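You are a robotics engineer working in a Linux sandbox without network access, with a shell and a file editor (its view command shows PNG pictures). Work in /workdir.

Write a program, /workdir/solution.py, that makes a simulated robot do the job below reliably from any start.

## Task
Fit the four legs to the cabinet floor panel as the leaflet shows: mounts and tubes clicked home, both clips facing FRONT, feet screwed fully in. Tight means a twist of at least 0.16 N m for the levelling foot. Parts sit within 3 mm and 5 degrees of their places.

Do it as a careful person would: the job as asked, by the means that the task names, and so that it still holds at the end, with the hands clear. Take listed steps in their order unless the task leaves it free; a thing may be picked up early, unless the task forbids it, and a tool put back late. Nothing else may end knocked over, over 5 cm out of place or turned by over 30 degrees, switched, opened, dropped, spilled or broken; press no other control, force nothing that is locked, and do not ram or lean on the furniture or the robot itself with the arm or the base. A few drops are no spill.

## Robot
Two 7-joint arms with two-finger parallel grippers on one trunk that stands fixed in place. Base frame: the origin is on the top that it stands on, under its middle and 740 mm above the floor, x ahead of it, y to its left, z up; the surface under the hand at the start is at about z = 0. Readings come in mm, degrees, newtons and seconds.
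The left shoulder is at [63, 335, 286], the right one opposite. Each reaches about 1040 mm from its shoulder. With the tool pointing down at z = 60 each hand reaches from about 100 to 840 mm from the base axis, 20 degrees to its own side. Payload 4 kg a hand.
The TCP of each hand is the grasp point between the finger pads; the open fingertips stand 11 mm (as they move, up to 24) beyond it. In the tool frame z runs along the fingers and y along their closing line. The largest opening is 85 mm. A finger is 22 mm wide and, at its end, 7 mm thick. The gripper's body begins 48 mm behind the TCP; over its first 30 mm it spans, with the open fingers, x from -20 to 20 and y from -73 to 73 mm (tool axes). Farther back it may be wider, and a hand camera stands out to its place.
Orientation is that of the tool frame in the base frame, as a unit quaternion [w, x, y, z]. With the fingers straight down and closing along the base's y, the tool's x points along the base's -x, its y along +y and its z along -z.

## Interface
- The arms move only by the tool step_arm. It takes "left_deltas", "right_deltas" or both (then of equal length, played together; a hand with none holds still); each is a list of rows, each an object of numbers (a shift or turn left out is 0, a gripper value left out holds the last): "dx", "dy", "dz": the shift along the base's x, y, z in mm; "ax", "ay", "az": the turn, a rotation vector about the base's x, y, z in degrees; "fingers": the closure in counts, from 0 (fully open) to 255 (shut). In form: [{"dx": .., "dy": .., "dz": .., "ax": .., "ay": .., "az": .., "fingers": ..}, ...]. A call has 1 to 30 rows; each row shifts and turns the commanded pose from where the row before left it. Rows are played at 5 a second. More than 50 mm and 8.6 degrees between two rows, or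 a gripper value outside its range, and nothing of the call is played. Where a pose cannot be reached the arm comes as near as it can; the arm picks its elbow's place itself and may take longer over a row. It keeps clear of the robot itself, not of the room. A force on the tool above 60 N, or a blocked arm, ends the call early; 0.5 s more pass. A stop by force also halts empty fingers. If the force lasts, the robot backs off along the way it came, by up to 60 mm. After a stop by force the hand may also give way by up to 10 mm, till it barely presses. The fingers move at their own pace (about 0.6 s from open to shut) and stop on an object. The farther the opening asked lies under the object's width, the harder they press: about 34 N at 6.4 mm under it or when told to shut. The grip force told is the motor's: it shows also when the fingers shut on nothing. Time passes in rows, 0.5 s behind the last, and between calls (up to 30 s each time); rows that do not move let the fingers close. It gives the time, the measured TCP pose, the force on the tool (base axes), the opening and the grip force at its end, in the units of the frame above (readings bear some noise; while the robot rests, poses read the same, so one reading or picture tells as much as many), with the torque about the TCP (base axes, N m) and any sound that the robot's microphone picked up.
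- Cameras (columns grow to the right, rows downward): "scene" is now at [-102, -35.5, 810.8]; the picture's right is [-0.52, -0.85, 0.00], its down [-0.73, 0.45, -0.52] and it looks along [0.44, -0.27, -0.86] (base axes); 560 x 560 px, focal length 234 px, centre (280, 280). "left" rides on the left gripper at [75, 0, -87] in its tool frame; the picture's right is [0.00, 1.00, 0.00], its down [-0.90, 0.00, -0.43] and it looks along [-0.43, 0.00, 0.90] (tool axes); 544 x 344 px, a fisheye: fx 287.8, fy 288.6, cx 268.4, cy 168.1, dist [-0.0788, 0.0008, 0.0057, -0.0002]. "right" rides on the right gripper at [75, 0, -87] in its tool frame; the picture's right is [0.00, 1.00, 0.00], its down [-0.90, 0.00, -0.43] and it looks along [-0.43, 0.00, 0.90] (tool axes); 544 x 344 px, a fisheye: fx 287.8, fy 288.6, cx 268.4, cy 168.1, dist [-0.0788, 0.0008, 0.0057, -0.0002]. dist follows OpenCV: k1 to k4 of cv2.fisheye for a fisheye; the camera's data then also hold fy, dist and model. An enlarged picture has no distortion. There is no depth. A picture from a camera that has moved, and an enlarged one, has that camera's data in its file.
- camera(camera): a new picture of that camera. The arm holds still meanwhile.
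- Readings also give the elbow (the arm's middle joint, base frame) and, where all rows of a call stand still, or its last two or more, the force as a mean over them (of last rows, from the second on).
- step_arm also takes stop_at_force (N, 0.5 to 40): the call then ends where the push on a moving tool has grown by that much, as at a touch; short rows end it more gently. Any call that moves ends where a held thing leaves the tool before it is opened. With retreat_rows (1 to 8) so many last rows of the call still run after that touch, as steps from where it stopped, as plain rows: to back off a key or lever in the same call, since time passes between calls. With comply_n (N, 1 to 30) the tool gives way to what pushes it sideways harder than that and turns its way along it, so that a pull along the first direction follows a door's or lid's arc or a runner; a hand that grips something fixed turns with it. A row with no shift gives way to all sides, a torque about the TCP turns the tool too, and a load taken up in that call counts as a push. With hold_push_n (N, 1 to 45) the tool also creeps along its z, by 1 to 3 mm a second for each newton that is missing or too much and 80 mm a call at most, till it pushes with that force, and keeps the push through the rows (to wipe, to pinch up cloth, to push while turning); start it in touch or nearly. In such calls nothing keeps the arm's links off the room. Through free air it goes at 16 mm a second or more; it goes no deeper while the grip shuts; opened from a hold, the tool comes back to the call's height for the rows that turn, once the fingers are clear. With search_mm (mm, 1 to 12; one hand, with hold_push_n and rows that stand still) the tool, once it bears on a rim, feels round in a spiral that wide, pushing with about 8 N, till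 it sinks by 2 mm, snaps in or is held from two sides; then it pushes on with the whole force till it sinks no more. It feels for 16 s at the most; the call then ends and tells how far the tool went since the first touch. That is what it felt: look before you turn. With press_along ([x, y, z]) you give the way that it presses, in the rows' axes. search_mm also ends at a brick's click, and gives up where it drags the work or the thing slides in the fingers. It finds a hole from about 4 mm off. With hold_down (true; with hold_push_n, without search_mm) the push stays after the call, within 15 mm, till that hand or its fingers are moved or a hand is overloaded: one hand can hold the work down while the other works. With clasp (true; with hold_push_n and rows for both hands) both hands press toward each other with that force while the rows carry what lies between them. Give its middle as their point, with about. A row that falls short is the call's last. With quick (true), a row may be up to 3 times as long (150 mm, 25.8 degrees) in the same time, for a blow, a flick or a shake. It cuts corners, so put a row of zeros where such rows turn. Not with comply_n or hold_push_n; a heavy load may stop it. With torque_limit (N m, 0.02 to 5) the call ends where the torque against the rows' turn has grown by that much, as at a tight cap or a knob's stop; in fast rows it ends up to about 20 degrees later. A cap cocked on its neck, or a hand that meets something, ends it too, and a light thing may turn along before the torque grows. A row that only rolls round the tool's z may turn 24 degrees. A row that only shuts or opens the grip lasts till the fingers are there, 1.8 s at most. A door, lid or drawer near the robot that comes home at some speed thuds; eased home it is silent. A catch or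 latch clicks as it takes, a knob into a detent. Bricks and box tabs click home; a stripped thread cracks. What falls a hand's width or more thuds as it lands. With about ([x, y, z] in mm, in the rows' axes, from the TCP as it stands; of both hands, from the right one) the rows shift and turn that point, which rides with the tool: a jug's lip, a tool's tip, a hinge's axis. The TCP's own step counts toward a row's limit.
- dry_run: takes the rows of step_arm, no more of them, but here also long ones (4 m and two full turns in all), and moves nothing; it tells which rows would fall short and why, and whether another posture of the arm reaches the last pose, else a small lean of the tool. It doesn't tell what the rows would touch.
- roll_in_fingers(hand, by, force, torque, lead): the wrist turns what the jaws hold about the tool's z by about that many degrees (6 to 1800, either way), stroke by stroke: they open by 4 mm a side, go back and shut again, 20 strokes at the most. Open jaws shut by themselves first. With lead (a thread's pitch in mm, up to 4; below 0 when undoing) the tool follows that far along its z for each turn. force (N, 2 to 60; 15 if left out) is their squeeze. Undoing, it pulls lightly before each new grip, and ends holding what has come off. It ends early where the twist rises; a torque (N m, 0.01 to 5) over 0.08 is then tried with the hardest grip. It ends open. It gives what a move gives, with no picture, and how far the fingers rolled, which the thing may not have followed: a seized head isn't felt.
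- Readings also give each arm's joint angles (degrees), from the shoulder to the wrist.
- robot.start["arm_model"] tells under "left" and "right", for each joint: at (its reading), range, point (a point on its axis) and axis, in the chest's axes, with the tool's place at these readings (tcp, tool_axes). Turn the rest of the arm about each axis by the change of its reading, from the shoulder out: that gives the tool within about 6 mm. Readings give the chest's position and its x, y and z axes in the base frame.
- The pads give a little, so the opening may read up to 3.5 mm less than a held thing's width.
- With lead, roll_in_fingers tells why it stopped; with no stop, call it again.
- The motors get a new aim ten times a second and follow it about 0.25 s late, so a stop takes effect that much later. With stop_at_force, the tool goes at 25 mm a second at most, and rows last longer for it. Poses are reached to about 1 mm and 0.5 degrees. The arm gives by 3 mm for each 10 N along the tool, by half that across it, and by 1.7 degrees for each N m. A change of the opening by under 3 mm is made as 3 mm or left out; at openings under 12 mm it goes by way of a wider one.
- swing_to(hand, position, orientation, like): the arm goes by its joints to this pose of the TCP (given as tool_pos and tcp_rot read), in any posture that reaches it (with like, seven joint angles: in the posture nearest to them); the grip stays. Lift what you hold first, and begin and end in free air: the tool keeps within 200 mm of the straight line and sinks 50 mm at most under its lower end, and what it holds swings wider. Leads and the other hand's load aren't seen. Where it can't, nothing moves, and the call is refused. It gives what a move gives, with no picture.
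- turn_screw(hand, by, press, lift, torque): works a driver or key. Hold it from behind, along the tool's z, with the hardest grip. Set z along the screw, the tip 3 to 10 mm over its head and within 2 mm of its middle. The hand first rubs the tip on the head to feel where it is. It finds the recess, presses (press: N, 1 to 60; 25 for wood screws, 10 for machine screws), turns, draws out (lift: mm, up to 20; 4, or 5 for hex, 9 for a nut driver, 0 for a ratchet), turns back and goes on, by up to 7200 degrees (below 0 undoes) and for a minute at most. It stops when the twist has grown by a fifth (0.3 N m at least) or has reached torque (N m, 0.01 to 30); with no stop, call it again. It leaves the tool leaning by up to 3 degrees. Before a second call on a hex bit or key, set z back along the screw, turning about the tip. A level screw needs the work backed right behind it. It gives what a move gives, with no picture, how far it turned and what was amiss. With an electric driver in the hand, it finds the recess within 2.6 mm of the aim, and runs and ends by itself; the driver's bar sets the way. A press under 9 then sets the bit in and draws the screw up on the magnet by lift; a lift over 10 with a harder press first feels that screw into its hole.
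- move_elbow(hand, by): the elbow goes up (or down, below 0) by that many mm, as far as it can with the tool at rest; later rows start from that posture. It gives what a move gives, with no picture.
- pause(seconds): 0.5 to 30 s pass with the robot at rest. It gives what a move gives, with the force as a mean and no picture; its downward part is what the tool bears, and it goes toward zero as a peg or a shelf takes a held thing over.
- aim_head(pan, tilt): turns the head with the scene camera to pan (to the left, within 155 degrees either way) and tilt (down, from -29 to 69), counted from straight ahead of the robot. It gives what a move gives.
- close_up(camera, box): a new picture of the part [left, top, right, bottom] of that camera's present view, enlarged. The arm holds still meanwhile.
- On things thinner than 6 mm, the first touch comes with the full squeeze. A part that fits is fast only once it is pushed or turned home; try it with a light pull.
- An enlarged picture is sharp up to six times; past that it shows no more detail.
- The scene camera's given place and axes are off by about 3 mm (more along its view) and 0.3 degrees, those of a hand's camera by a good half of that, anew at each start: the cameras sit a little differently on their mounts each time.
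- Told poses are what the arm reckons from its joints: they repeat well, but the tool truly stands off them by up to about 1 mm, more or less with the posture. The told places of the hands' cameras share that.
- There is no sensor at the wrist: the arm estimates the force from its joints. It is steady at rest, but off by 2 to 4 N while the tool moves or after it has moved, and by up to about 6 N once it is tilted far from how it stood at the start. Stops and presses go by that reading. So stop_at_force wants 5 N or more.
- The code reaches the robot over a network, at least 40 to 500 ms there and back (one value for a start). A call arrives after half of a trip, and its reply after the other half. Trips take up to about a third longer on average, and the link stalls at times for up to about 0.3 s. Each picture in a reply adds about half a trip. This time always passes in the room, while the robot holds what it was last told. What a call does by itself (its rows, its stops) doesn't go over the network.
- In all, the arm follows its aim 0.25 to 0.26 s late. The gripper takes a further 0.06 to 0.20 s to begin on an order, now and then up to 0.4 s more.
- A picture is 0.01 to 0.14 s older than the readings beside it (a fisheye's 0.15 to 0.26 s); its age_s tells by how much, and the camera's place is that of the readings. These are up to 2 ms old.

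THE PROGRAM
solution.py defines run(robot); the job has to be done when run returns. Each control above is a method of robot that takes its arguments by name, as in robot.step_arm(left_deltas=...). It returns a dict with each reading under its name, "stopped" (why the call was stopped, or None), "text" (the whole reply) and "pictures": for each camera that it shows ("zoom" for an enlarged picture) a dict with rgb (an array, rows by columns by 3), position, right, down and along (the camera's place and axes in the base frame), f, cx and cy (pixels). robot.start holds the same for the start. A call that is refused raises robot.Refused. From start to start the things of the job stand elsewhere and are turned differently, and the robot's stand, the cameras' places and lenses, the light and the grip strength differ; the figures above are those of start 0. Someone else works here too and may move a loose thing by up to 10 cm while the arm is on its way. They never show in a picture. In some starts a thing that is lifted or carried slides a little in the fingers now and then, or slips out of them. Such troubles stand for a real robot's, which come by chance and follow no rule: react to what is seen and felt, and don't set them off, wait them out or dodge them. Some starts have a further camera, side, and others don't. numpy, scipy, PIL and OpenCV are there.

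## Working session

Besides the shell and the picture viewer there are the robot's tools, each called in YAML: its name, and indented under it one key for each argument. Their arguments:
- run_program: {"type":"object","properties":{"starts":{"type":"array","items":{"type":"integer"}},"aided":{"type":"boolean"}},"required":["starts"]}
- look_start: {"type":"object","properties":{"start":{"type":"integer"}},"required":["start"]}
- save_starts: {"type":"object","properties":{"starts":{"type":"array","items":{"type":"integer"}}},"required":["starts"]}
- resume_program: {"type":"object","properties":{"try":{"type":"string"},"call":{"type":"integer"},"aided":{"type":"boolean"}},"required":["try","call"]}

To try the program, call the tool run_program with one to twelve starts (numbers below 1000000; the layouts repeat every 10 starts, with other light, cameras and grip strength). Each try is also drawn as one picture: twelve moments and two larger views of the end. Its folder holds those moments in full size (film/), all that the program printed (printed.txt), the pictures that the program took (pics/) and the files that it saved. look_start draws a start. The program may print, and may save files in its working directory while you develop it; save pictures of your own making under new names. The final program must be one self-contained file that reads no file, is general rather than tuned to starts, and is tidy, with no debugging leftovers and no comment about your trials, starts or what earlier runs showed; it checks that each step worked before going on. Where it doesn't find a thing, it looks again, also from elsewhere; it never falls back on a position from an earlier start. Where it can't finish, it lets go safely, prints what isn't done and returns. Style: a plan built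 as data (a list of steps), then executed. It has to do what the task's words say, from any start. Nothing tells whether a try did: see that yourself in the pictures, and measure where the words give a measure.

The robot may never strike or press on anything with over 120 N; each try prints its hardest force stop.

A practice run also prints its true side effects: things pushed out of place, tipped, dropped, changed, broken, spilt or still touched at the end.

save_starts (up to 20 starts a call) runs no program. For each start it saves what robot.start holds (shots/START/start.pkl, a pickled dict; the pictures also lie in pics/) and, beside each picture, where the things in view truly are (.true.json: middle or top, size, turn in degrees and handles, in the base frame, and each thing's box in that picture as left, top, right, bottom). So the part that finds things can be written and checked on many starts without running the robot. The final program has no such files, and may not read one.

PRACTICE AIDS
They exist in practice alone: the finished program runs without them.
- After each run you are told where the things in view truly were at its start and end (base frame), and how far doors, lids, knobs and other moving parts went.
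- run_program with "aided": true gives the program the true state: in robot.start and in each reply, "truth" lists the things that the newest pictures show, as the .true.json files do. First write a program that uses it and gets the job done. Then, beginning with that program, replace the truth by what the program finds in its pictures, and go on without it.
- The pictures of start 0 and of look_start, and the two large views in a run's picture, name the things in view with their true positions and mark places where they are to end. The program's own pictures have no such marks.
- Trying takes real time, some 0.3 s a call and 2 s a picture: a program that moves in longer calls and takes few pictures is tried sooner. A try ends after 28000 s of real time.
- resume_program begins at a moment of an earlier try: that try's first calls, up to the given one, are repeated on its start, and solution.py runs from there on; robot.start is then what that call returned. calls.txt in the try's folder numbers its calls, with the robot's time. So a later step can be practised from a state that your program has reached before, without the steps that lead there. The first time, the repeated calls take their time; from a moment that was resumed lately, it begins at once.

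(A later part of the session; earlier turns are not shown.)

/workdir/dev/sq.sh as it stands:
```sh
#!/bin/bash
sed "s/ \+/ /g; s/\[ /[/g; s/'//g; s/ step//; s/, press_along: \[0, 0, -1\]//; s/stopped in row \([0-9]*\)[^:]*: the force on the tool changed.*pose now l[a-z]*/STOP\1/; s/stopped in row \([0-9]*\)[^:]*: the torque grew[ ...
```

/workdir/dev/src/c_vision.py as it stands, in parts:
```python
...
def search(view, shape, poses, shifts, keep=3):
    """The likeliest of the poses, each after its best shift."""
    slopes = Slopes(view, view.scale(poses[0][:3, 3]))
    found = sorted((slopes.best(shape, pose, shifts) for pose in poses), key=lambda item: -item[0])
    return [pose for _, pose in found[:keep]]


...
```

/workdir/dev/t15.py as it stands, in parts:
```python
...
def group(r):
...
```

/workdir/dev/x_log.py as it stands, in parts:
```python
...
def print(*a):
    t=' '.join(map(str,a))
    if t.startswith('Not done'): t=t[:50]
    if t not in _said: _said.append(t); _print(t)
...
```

```bash
cd /workdir/runs && grep -h "EXP . - [^N]" 038_start*/log.txt | cut -c1-260 | head -4; grep -m1 -B5 "EXP . - [^N]" 038_start1/log.txt | ../dev/sq.sh 230; grep -h "EXP [DF] - None" 038_start3/log.txt | head -4; echo; grep -B12 -A3 "fingers missed\|locate foot" 038_start1/log.txt | ../dev/sq.sh 200 | head -40; echo; grep -B6 -m1 OOR 038_start0/log.txt | ../dev/sq.sh 200
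```

```text
 354.9 EXP D - stopped in row 2 (right hand): the held thing left the tool; the commanded pose is now the measured one [ 0.1 -0.5 -2.   0.3  0.5 56.8] [ 0.1 -1.  -0.1] 16
 907.2 EXP D - stopped in row 2 (right hand): the held thing left the tool; the commanded pose is now the measured one [-0.3 -0.4 -2.1 -0.   0.  54.4] [ 0.6 -1.  -0.2] 16
1037.1 EXP F - stopped in row 2 (right hand): the held thing left the tool; the commanded pose is now the measured one [  0.1  -0.7  -2.6   0.3   0.4 -37.2] [-0.1  0.3 -0.1] 28
1319.8 EXP F - stopped in row 3 (right hand): the held thing left the tool; the commanded pose is now the measured one [ -0.3  -0.2  -4.2   0.3  -0.1 -31.1] [-0.2 -0.7  1.1] 18
 350.9 #197 r 1 [293.3 -275.3 159.7 30. 0.4 -0.2] F [-0.8 1. -1.1] T [-0.1, 0.02, -0.04] w 60.9 J 6 4 -7 133 1 41 15 ount(295,-275,28)-91/0 tube(295,-275,73)-1/0 foot(295,-275,130)142/0
 351.7 #198 r 1 [293.5 -275.4 159.7 30. 0.4 -0.2] F [-0.9 1. -1.3] T [-0.11, 0.02, -0.06] w 60.9 J 6 4 -7 133 1 41 15 ount(295,-275,28)-91/0 tube(295,-275,73)-1/0 foot(295,-275,130)142/0
 352.9 #199 r 1 [293.8 -275.7 159.9 30. 0.4 -0.2] F [-1.5 0.1 1.9] T [-0.06, 0.03, -0.03] w 51.4 J 5 4 -7 133 1 41 15 ount(295,-275,28)-91/0 tube(295,-275,73)-1/0 foot(295,-275,130)142/0
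 353.8 #200 r 8 {hold_push: 8} [294. -275.8 156.9 26.8 0.5 -0.1] F [0.5 -0.6 -0.2] T [0.25, 0.21, -0.02] w 51.4 J 6 5 -7 134 1 41 12 stopped in row 2 (right hand): the held thing left the tool; the comma ount(295,-275,28)-91/0 tub
 354.9 #201 r 1 [294.2 -276. 158.2 27.1 0.5 -0.1] F [0.1 -1. -0.1] T [0.17, 0.25, 0.0] w 60.9 J 6 5 -7 133 1 41 12 ount(295,-275,28)-91/0 tube(295,-275,73)-1/0 foot(295,-275,130)146/0
 354.9 EXP D - stopped in row 2 (right hand): the held thing left the tool; the commanded pose is now the measured one [0.1 -0.5 -2. 0.3 0.5 56.8] [0.1 -1. -0.1] 16
 209.3 EXP F - None [ 0.2 -0.6 -0.3 -0.4 -0.   0.3] [-0.7  1.2 -1.9] 25
 234.1 EXP F - None [ 0.3  0.1 -0.3  0.5 -0.3 -0.3] [-0.5  1.9 -2.3] 25
 310.3 EXP D - None [ 0.4  0.2 -1.6 -0.2 -0.3 -0.1] [-0.2  2.   0. ] 14
 329.3 EXP D - None [ 0.2 -0.   0.1  0.2 -0.  -0.1] [-0.5  2.1 -1.3] 19

 155.7 choose right [120.7 -470. 0. -0. -0. 0. ] grasp [-60. 30. 0.] cost 4.7 
 162.7 #79 r 1 [296.7 -273.5 165.2 45.3 21.9 -0.5] F [-0.2 -0.2 -2. ] T [-0.03, 0.09, -0.03] w 68.2 J 27 18 4 119 8 62 17 ount(295,-275,28)-90/0 tube(295,-275,73)0/0
 166.5 #80 r 16 [124.3 -476.2 111.3 -60. 30.1 0. ] F [-2.5 -0.9 2.5] T [-0.11, -0.27, -0.23] w 68.2 J -33 29 39 130 -13 56 24 foot(124,-470,22)44/0
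 166.5 sight [122.5 -468.7 0.1 -0. 0. -0. ] d [1.7 1.3 0.1 -0. 0. 0. ] s 0.93 n 160
 167.8 #82 r 2 [126.3 -474.8 100.2 -59.9 30.1 0. ] F [-1.1 -1.6 2.2] T [-0.06, 0.02, -0.27] w 68.2 J -34 31 38 131 -14 54 25 foot(99,-482,22)44/2
 170.6 #83 r 11 {stop_at_f: 12} [126.1 -474.9 51.7 -60. 30.1 0. ] F [-1.3 -2. 2.6] T [-0.07, -0.12, -0.22] w 68.2 J -38 39 33 132 -20 46 30 
 172.0 #84 r 1 [126.2 -474.9 51.7 -60. 30.1 0. ] F [-1.3 -2.1 2.6] T [-0.05, -0.12, -0.22] w 0.0 J -38 39 33 132 -20 46 30 
 173.4 #85 r 1 [126.2 -474.9 51.7 -60. 30.1 0. ] F [-1.3 -2. 2.4] T [-0.06, -0.11, -0.23] w 68.2 J -38 39 33 132 -20 46 30 
 175.2 #86 r 6 [126.1 -475.6 111.7 -59.9 29.8 0.1] F [-1.4 -1.2 0.1] T [0.15, -0.02, -0.17] w 68.2 J -34 29 38 130 -13 56 24 
 176.4 #87 r 1 [126.1 -475.6 111.6 -59.9 29.8 0.1] F [-1.4 -1.2 0.1] T [0.17, -0.01, -0.14] w 85.0 J -34 29 38 130 -13 56 24 
 178.4 #88 r 7 [121.2 -547.8 176.7 -90.2 15.2 0.2] F [-0.7 0.1 0.1] T [-0.17, 0.03, -0.31] w 85.0 J -36 14 51 125 -13 61 6 
 181.1 #90 r 10 [191.7 -509.1 176.3 -30. 14.9 -0.1] F [-2.9 -1.3 1.3] T [-0.05, -0.44, 0.06] w 85.0 J -18 11 34 126 0 58 23 
 181.1 locate foot [122.5 -468.7 38.1] -> [91.3 -509. 63.5] lean 63 s 0.10 6s 
 181.1 LOOK_ROUND foot 
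 187.1 #92 r 12 [99.9 -549.2 244.8 -105.1 0.2 -0. ] F [0.8 -0.8 -0.7] T [0.08, 0.22, -0.08] w 85.0 J -29 -12 42 126 9 62 -38 
 187.1 finds foot 2s [60. -502. 38.]/0
 190.4 #94 r 7 [2.9 -557.3 175.7 -134.9 14.8 -0.1] F [0.5 -1.5 0.5] T [0.22, 0.07, 0.02] w 85.0 J -61 17 63 125 -20 63 2 
 193.2 #96 r 10 [80.9 -579.4 176.6 -74.9 15. -0.1] F [-2.1 -0.5 0.2] T [-0.07, -0.21, -0.09] w 85.0 J -46 17 45 121 -8 61 22 
 193.2 locate foot [60. -502. 38.] -> [59.5 -502. 38.3] lean 0 s 0.95 4s foot(60,-502,22)46/0
 193.2 choose right [59.3 -502.2 0.3 9.8 0.4 -0.2] grasp [-105. 30. 0.] cost 4.0 
 202.7 #98 r 1 [81. -579.5 176.7 -74.9 15. -0.1] F [-2. -0.4 0.2] T [-0.08, -0.21, -0.08] w 68.2 J -46 17 45 120 -8 61 22 
 204.5 #99 r 6 [58.4 -509.2 110.9 -95.8 29.8 -0.6] F [-1.3 -1.7 0.7] T [0.09, -0.12, -0.07] w 68.2 J -59 32 45 127 -19 60 24 foot(60,-502,22)46/0

 682.1 #394 r 3 [405.9 -425.5 154.3 -135.3 0.1 -0.1] F [1.1 -1.9 1.2] T [0.06, 0.41, 0.2] w 60.7 J 10 20 34 116 -15 47 -102 ount(406,-426,28)-90/0 tube(406,-426,73)-90/0 foot(406,-426,128)71/0
 683.0 #395 r 1 [406.1 -426. 156.5 -135.3 0.5 -0.7] F [1. 0.7 1.5] T [-0.34, 0.27, 0.06] w 60.7 J 10 20 34 116 -16 48 -101 ount(406,-426,28)-90/0 tube(406,-426,73)-90/0 foot(406,-426,128)71/0
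 684.7 #396 r 1 [406. -426. 156.5 -135.3 0.5 -0.7] F [0.9 0.8 1.7] T [-0.36, 0.28, 0.1] w 51.3 J 10 20 34 116 -16 48 -101 ount(406,-426,28)-90/0 tube(406,-426,73)-90/0 foot(406,-426,128)71/0
 691.8 #397 r 26 {hold_push: 8} [406.1 -426.2 159.2 104.5 -0.2 -0.4] F [-0.7 1.4 10.3] T [-0.35, 0.59, 0.08] w 51.3 J -33 19 -22 115 10 46 110 ount(406,-426,28)-90/0 tube(406,-426,73)-89/0 foot(406,-4
 693.4 #398 r 1 [406. -426.2 159.2 104.5 -0.2 -0.4] F [1.2 1.5 2.8] T [-0.48, 0.5, 0.12] w 60.7 J -33 19 -22 115 9 46 110 ount(406,-426,28)-90/0 tube(406,-426,73)-90/0 foot(406,-426,130)-50/0
 693.4 EXP A - None [0.4 -0.4 -0.3 -0.1 -0.4 -0.1] [1.2 1.5 2.8] 13
 698.2 #399 r 27 [405. -424.7 156.7 -118.7 0.2 -0. ] F [1.6 -0.8 1.3] T [-0.11, 0.45, 0.12] w 60.7 J -53 86 -122 114 72 117 175 OOR ount(406,-426,28)-90/0 tube(406,-426,73)-90/0 foot(406,-426,130)-50/
```

```bash
cd /workdir/runs && python3 - <<'E'
import re,glob
for f in sorted(glob.glob('03[78]_start*/log.txt')):
    L=open(f).read().splitlines(); out=''
    i=0
    for i,l in enumerate(L):
        if "'hold_push': 12.0}" in l and ' w 3' in l and 'foot' in l:
            blk=[]
            for m in L[i:i+5]:
                if 'hold_push' not in m: break
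                blk.append(m)
            k=[j for j,m in enumerate(blk) if 'snap' in m]
            out+=str(k[0]) if k else 'X'
            if not k and out.count('X')==1 and f.split('_')[1][:6] in('start0','start2','start6') and f.startswith('037'): print('\n'.join(L[i-2:i+6]),file=open('/tmp/x.txt','a'))
    print(f,out)
E
cat /tmp/x.txt | ../dev/sq.sh 210; rm /tmp/x.txt
```

```text
037_start0/log.txt 222222112222222222221221212121
037_start1/log.txt 2211212111121211111222212112111111212222112111111111222121111222
037_start2/log.txt 2211121221112121211212112122111
037_start3/log.txt 
037_start4/log.txt 
037_start5/log.txt 
037_start6/log.txt 1222112212121
037_start9/log.txt 
038_start0/log.txt 
038_start1/log.txt 21111121122211122122
038_start2/log.txt 11121211112121
038_start3/log.txt 
038_start6/log.txt 2222222222222222221222222222
038_start7/log.txt 21112211212
038_start8/log.txt 1111111111111cat: /tmp/x.txt: No such file or directory
rm: cannot remove '/tmp/x.txt': No such file or directory
```

```bash
cd /workdir/runs && grep -h "stop_at_f': 8.*stopped" 037_start[026]/log.txt | grep " r 2[0-9] \| r 1[6-9] " | head -5 | ../dev/sq.sh 200; tail -22 037_start0/log.txt | ../dev/sq.sh 200
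```

```text
1457.5 #648 r 1 [252. -432.1 100.3 -44.8 35. -0.1] F [0.8 -0.7 1.9] T [-0.05, 0.38, 0.28] w 56.3 J -31 34 5 116 -8 63 -1 tube(244,-425,74)-90/0 foot(244,-425,129)-126/0 ount(244,-425,29)-91/0
1460.7 #649 r 12 [295.6 -477. 189.9 -45.3 34.7 -0.1] F [1. -0.6 2.2] T [-0.34, 0.28, 0.24] w 56.3 J -32 30 6 100 -6 84 -3 
1462.1 #650 r 3 [296.1 -476.9 190.9 -45.1 35.3 0.2] F [-1.7 -0.1 1.5] T [-0.33, 0.19, 0.18] w 56.3 J -32 30 6 100 -6 84 -2 
1467.4 #651 r 20 {stop_at_f: 8} [252.5 -431. 101.2 -45.4 35.2 -0.3] F [1.2 -2.3 3.2] T [0.03, 0.22, 0.07] w 56.3 J -31 34 5 116 -8 63 -1 tube(244,-425,74)-90/0 foot(244,-425,129)-126/0 ount(244,-425,2
1468.3 #652 r 1 [252.1 -432. 101.4 -44.9 34.9 0.2] F [1.2 -0.7 1.7] T [-0.08, 0.31, 0.27] w 56.3 J -31 34 5 116 -8 63 -1 tube(244,-425,74)-90/0 foot(244,-425,129)-126/0 ount(244,-425,29)-91/0
1470.2 #653 r 1 [252. -432.3 101.4 -45. 34.9 0. ] F [0.9 -1.7 2.4] T [-0.07, 0.35, 0.25] w 34.1 J -31 34 5 116 -8 63 -1 tube(243,-424,75)-89/1 foot(243,-423,130)-126/1 ount(244,-424,30)-90/1
1471.9 #654 r 5 {hold_push: 12.0} [252.5 -432.9 100.9 -45. 35.2 0.2] F [1.4 -1.4 10.4] T [-0.15, 0.41, 0.29] w 34.1 J -31 35 5 116 -8 63 -1 tube(244,-424,74)-89/1 foot(243,-424,129)-126/1 ount(244,-42
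1473.6 #655 r 5 {hold_push: 21.0} [252.5 -432.9 100.5 -45. 35.2 0.2] F [0. -1.8 21.3] T [-0.16, 0.28, 0.28] w 34.1 J -31 35 5 116 -8 63 -1 tube(244,-424,74)-89/0 foot(243,-424,129)-126/0 ount(244,-424
1475.3 #656 r 5 {hold_push: 25.5} [252.5 -433.4 99.7 -45.1 35.4 -0.1] F [-1.1 -3.1 25. ] T [-0.18, 0.4, 0.23] w 34.1 J -31 35 5 116 -8 63 -1 heard: snap tube(244,-424,73)-89/0 foot(244,-424,128)-125/0
1476.6 #657 r 3 {hold_push: 2} [252.4 -433.4 99.7 -45.2 35.2 -0. ] F [-0.3 -3.5 2.1] T [-0.15, 0.38, 0.23] w 34.1 J -31 35 5 116 -8 63 -1 tube(244,-424,73)-89/0 foot(244,-424,128)-125/0 ount(244,-425,
1477.9 #658 r 1 [252.2 -431.8 99.4 -45. 34.7 0.2] F [-0.3 0. 1.6] T [-0.21, 0.2, 0.23] w 56.3 J -31 34 5 117 -8 63 -1 heard: pop tube(244,-424,73)-90/0 foot(244,-424,128)-126/0 ount(244,-424,28)-90/0
1481.0 #659 r 12 [295.8 -477.1 191.9 -45.1 35. -0.1] F [0.6 -0.7 3. ] T [-0.25, 0.26, 0.15] w 56.3 J -32 30 7 100 -6 84 -2 
1482.5 #660 r 3 [296.3 -476.1 190.6 -45. 35.2 0.1] F [0.7 -1.4 3.9] T [-0.16, 0.22, 0.15] w 56.3 J -32 30 7 100 -6 84 -2 
1487.8 #661 r 20 {stop_at_f: 8} [250.8 -433. 101.6 -45.1 35.1 0.2] F [0.2 -0.5 3.5] T [-0.25, 0.09, 0.15] w 56.3 J -31 34 6 116 -8 63 -1 tube(244,-424,73)-90/0 foot(244,-424,128)-126/0 ount(244,-424,2
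1488.7 #662 r 1 [251.4 -432.2 101.5 -44.9 34.9 -0.6] F [-0.9 0. 2.7] T [-0.28, 0.02, 0.08] w 56.3 J -31 34 6 116 -8 63 -1 tube(244,-424,73)-90/0 foot(244,-424,128)-126/0 ount(244,-424,28)-90/0
1489.7 #663 r 1 [251.5 -432.2 101.6 -45.1 34.9 0.1] F [-0.4 -1.5 1.9] T [-0.07, 0.11, 0.17] w 56.3 J -31 34 6 116 -8 63 -1 tube(244,-424,73)-90/0 foot(244,-424,128)-126/0 ount(244,-424,28)-90/0
1491.0 #664 r 1 [251.7 -432.5 102.2 -45.2 35.2 -0. ] F [1.1 -2.4 5.2] T [-0.07, 0.29, 0.15] w 34.1 J -31 34 6 116 -8 64 -1 tube(243,-424,75)-90/1 foot(243,-423,129)-126/1 ount(244,-424,29)-90/1
1492.7 #665 r 5 {hold_push: 12.0} [251.9 -432.8 101.8 -45. 35.4 0.1] F [2.1 -2.5 12.9] T [0.05, 0.44, 0.16] w 34.1 J -31 35 6 116 -8 64 -1 tube(243,-424,74)-90/0 foot(243,-424,129)-126/0 ount(243,-424
1494.4 #666 r 5 {hold_push: 21.0} [252.1 -433.1 100.4 -45.1 35.6 0.1] F [1.4 -3.1 19.6] T [0.13, 0.56, 0.18] w 34.1 J -31 35 6 116 -8 64 -1 heard: snap tube(244,-424,73)-90/0 foot(243,-424,128)-126/0 
1495.7 #667 r 3 {hold_push: 2} [252. -431.9 102. -45.1 35.1 0. ] F [0. -3.6 5.1] T [-0.01, 0.38, 0.12] w 34.1 J -31 34 6 116 -8 64 -1 heard: pop tube(243,-423,75)-90/1 foot(243,-423,129)-126/1 ount(24
1497.5 #668 r 1 [251.8 -431.9 102.1 -45.1 35.1 0. ] F [0.1 -2.2 0.7] T [-0.02, 0.32, 0.12] w 56.3 J -31 34 6 116 -8 63 -1 tube(244,-424,74)-90/0 foot(244,-424,129)-126/0 ount(244,-424,29)-91/0
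1500.7 #669 r 12 [295.4 -477.2 189.8 -45.1 34.9 -0. ] F [1.3 -1. 0.5] T [0.02, 0.5, 0.19] w 56.3 J -32 30 7 100 -6 84 -2 
```

```bash
cd /workdir/runs && grep -oh "heard: [a-z ,;:]*" 0[123]*_start*/log.txt | sed 's/ \(ount\|tube\|foot\|clip\)$//; s/ *$//' | sort | uniq -c; grep -c "search_mm" 031_start*/log.txt | tr '\n' ' '; echo; awk '/=====/{t=$3" "$4" "$5" "$6" "$7} /search_mm/{print FILENAME, t}' 031_start*/log.txt; grep -n "TROUBLE\|LOOK_ROUND\|locate\|finds\|TURN_OVER\|LAY_DOWN\|SET_AS\|thud" 031_start20/log.txt | cut -c1-220
```

```text
    286 heard: pop
    514 heard: snap
      2 heard: thud
031_start20/log.txt:2 031_start21/log.txt:2 031_start22/log.txt:2 031_start23/log.txt:0 031_start24/log.txt:3 031_start25/log.txt:1 031_start26/log.txt:1 031_start27/log.txt:1 031_start28/log.txt:0 031_start29/log.txt:1 
031_start20/log.txt slide the front left clip
031_start20/log.txt slide the front right clip
031_start21/log.txt click the back right tube
031_start21/log.txt slide the front right clip
031_start22/log.txt click the front left mount
031_start22/log.txt slide the front left clip
031_start24/log.txt click the front left tube
031_start24/log.txt slide the front left clip
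031_start24/log.txt slide the front right clip
031_start25/log.txt slide the front right clip
031_start26/log.txt slide the front left clip
031_start27/log.txt slide the front right clip
031_start29/log.txt slide the front left clip
246: 469.5 TURN_OVER  
259: 497.4 locate clip [543.7 -44.9  15.5] -> [546.4 -44.   15.8] lean 0 score 0.89 8s clip(543,-41,14)-132/0
260: 497.4 turn_over TROUBLE the fingers missed the clip 
263: 497.4 TURN_OVER  
271: 516.2 LAY_DOWN 
281: 541.4 locate clip [ 323.  -427.4   34.8] -> [ 323.8 -425.9   34.3] lean 1 score 0.83 6s clip(325,-421,33)165/0
293: 560.4 LOOK_ROUND clip 
296: 564.2 finds clip 3s [ 212. -394.    6.]/166 [ 442. -394.    6.]/166 [ 216. -394.   16.]/0 [ 438. -394.   16.]/0
299: 574.3 locate clip [ 212.  -394.     5.8] -> [ 226.9 -419.3   13. ] lean 87 score 0.67 7s ount(246,-424,28)-90/0 tube(246,-424,73)-89/0
302: 589.5 locate clip [ 442.  -394.     5.8] -> [ 461.7 -373.    -3.7] lean 95 score 0.45 7s ount(406,-424,28)-90/0 tube(406,-424,73)-90/0
304: 597.3 finds clip 4s [ 320. -438.   16.]/0
307: 608.7 locate clip [ 320.  -438.    15.8] -> [ 323.5 -431.2   34.4] lean 1 score 0.84 6s clip(325,-426,33)161/0
```

```bash
cd /workdir/runs && python3 - <<'E'
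import re,glob,numpy as np
np.set_printoptions(precision=1,suppress=True)
def pose(l): return np.array(re.search(r'\[([^\]]*)\] F',l).group(1).split(),float)
for f in sorted(glob.glob('031_start*/log.txt')):
    L=open(f).read().splitlines()
    idx=[i for i,l in enumerate(L) if '=====' in l]+[len(L)]
    for a,b in zip(idx,idx[1:]):
        if 'slide' in L[a]:
            B=L[a:b]; k=max(i for i,l in enumerate(B) if ' sight [' in l)
            mv=[l for l in B[k:] if ' step ' in l]
            j=[i for i,l in enumerate(mv) if 'stop_at_f' in l][0]
            h=pose(mv[j-1]); e=[l for l in mv[j:] if 'stop_at_f' in l or 'search' in l]
            ld=[l for l in B if 'sight_load' in l][-1]
            print(f[9:11],mv[j].split()[3],'S' if any('search' in l for l in e) else '-',h[3:5],'z',pose(e[0])[2]-h[2],'shift',pose(e[-1])[:2]-h[:2],re.sub(' +',' ',ld[ld.index('['):])[:60],re.search(r'clip\S*',e[-1].split('J')[-1]+' clip').group(0))
E
```

```text
20 r S [ 1.8 13.4] z -12.400000000000006 shift [1.1 0.7] [ -0.3 -0. -16.8 -0.3 13.6 0.3] score 0.79 n 212 clip(241,-233,62)-89/0Traceback (most recent call last):
  File "<stdin>", line 13, in <module>
IndexError: list index out of range
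```

```bash
cd /workdir/runs && python3 - <<'E'
import re,glob,numpy as np
np.set_printoptions(precision=1,suppress=True)
def pose(l): return np.array(re.search(r'\[([^\]]*)\] F',l).group(1).split(),float)
for f in sorted(glob.glob('031_start*/log.txt')):
    L=open(f).read().splitlines()
    idx=[i for i,l in enumerate(L) if '=====' in l]+[len(L)]
    for a,b in zip(idx,idx[1:]):
        if 'slide' in L[a]:
            B=L[a:b]; k=max(i for i,l in enumerate(B) if 'sight_load' in l)
            mv=[l for l in B[k:] if ' step ' in l]
            j=[i for i,l in enumerate(mv) if 'stop_at_f' in l][0]
            h=pose(mv[j-1]); e=[l for l in mv[j:] if 'stop_at_f' in l or 'search' in l]
            ld=B[k]; st=[l for l in B[k:] if ' sight [' in l][0]
            print(f[9:11],mv[j].split()[3],'S' if any('search' in l for l in e) else '-',h[3:5],'z %.0f'%(pose(e[0])[2]-h[2]),'shift',pose(e[-1])[:2]-h[:2],re.sub(' +',' ',ld[ld.index('['):])[:42],re.search(r'clip\S*',e[-1].split('J')[-1]+' clip').group(0)[-5:],' '.join('%d:%.0f'%('search' in l,pose(l)[2]-h[2]) for l in e))
E
```

```text
20 r S [ 1.8 13.4] z -12 shift [1.1 0.7] [ -0.3 -0. -16.8 -0.3 13.6 0.3] score 0.79 -89/0 0:-12 0:-31 1:-75Traceback (most recent call last):
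  File "<stdin>", line 9, in <module>
ValueError: max() iterable argument is empty
```

```bash
cd /workdir/runs && cat > /tmp/c.py <<'E'
import re,glob,sys,numpy as np
np.set_printoptions(precision=1,suppress=True)
def pose(l): return np.array(re.search(r'\[([^\]]*)\] F',l).group(1).split(),float)
for f in sorted(glob.glob(sys.argv[1]+'_start*/log.txt')):
    L=open(f).read().splitlines()
    idx=[i for i,l in enumerate(L) if '=====' in l]+[len(L)]
    for a,b in zip(idx,idx[1:]):
        if 'slide' in L[a]:
          try:
            B=L[a:b]; k=max(i for i,l in enumerate(B) if 'sight_load' in l)
            mv=[l for l in B[k:] if ' step ' in l]
            j=[i for i,l in enumerate(mv) if 'stop_at_f' in l][0]
            h=pose(mv[j-1]); e=[l for l in mv[j:] if 'stop_at_f' in l or 'search' in l]
            ld=B[k]; st=[l for l in B[k:] if ' sight [' in l][0]
            print(f[9:11],mv[j].split()[3],h[3:5],'shift',pose(e[-1])[:2]-h[:2],re.sub(' +',' ',ld[ld.index('['):ld.index(']')]),re.search(r'clip\S*',e[-1].split('J')[-1]+' clip').group(0)[-5:],' '.join('%d:%.0f'%('search' in l,pose(l)[2]-h[2]) for l in e))
          except Exception: pass
E
python3 /tmp/c.py 031
```

```text
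20 r [ 1.8 13.4] shift [1.1 0.7] [ -0.3 -0. -16.8 -0.3 13.6 0.3 -89/0 0:-12 0:-31 1:-75
20 r [16.5 22.7] shift [1.5 0.4] [ 0.3 0. -16.4 15. 22.7 0.5 -89/0 0:-12 0:-30 1:-74
21 r [ 1.9 -0.6] shift [0.5 0.2] [ -0.2 -0.3 -15.1 -0. -0.3 -0.2 -88/0 0:-12 0:-74
21 l [ 2.4 -0.3] shift [0.5 0.1] [ -0.8 -0.2 -14.6 0.1 -0.4 -0.1 -88/0 0:-12 0:-31 1:-74
22 l [ 1.5 -1.1] shift [1.  0.9] [ -1.5 0.4 -15.5 -0.3 -0.9 0.2 -90/0 0:-12 0:-32 1:-75
22 l [ 2.1 -1.2] shift [0.5 0.6] [ -0.8 0.4 -14.7 -0.2 -0.9 0.4 -88/1 0:-13 0:-75
24 l [ 2.3 -1. ] shift [2.1 0.1] [ -0.1 0. -14.7 0.4 -1.2 -0.1 -88/0 0:-12 0:-30 1:-73
24 r [ 2.5 21.8] shift [1.7 1.5] [ -0.1 -0.4 -16.9 0.1 21.6 -0.5 -89/0 0:-5 0:-31 1:-75
25 r [ 0.7 -0.9] shift [0.1 0.2] [ -0.1 -0. -15.1 -0.4 -0.8 -0.3 -89/1 0:-12 0:-74
25 l [ 0.7 -7.5] shift [0.9 0. ] [ -0.5 0.3 -16.5 -1. -7.6 -0.  -89/0 0:-12 0:-32 1:-76
26 r [ 2.1 -0.3] shift [-0.2 -0.4] [ -0.5 -0.2 -15.6 0. -0.7 -0.5 -88/0 0:-12 0:-30 1:-74
26 l [ 2.5 -0.6] shift [1.3 0.2] [ -1. -0. -14.3 0.1 -0.5 0.2 -88/1 0:-12 0:-75
27 l [ 2.9 -0.9] shift [ 0.  -0.1] [ -0.5 0.2 -14.7 0.4 -0.7 0.5 -88/1 0:-12 0:-74
27 r [ 1.4 13.4] shift [0.2 3.2] [ 0.5 -0.1 -17.2 -0.1 13.5 -0.1 -90/0 0:-12 0:-32 1:-75
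28 r [ 0.9 -1.1] shift [0.9 0.6] [ -1. 0.2 -15. -0.2 -0.8 -0.1 -88/0 0:-12 0:-75
28 l [ 1.1 -0.3] shift [ 0.3 -0.7] [ -0.7 -0.5 -14.9 -0.1 -0.4 -0.8 -89/1 0:-13 0:-72
29 r [ 1.6 21.4] shift [ 1.3 -1.1] [ 0.3 0.7 -17. 0.6 21.4 0.6 -87/0 0:-12 0:-31 1:-73
29 r [ 0.7 -7.7] shift [0.4 0. ] [ -0.4 0.8 -15.6 -0.4 -7.3 0.4 -89/1 0:-12 0:-73
```

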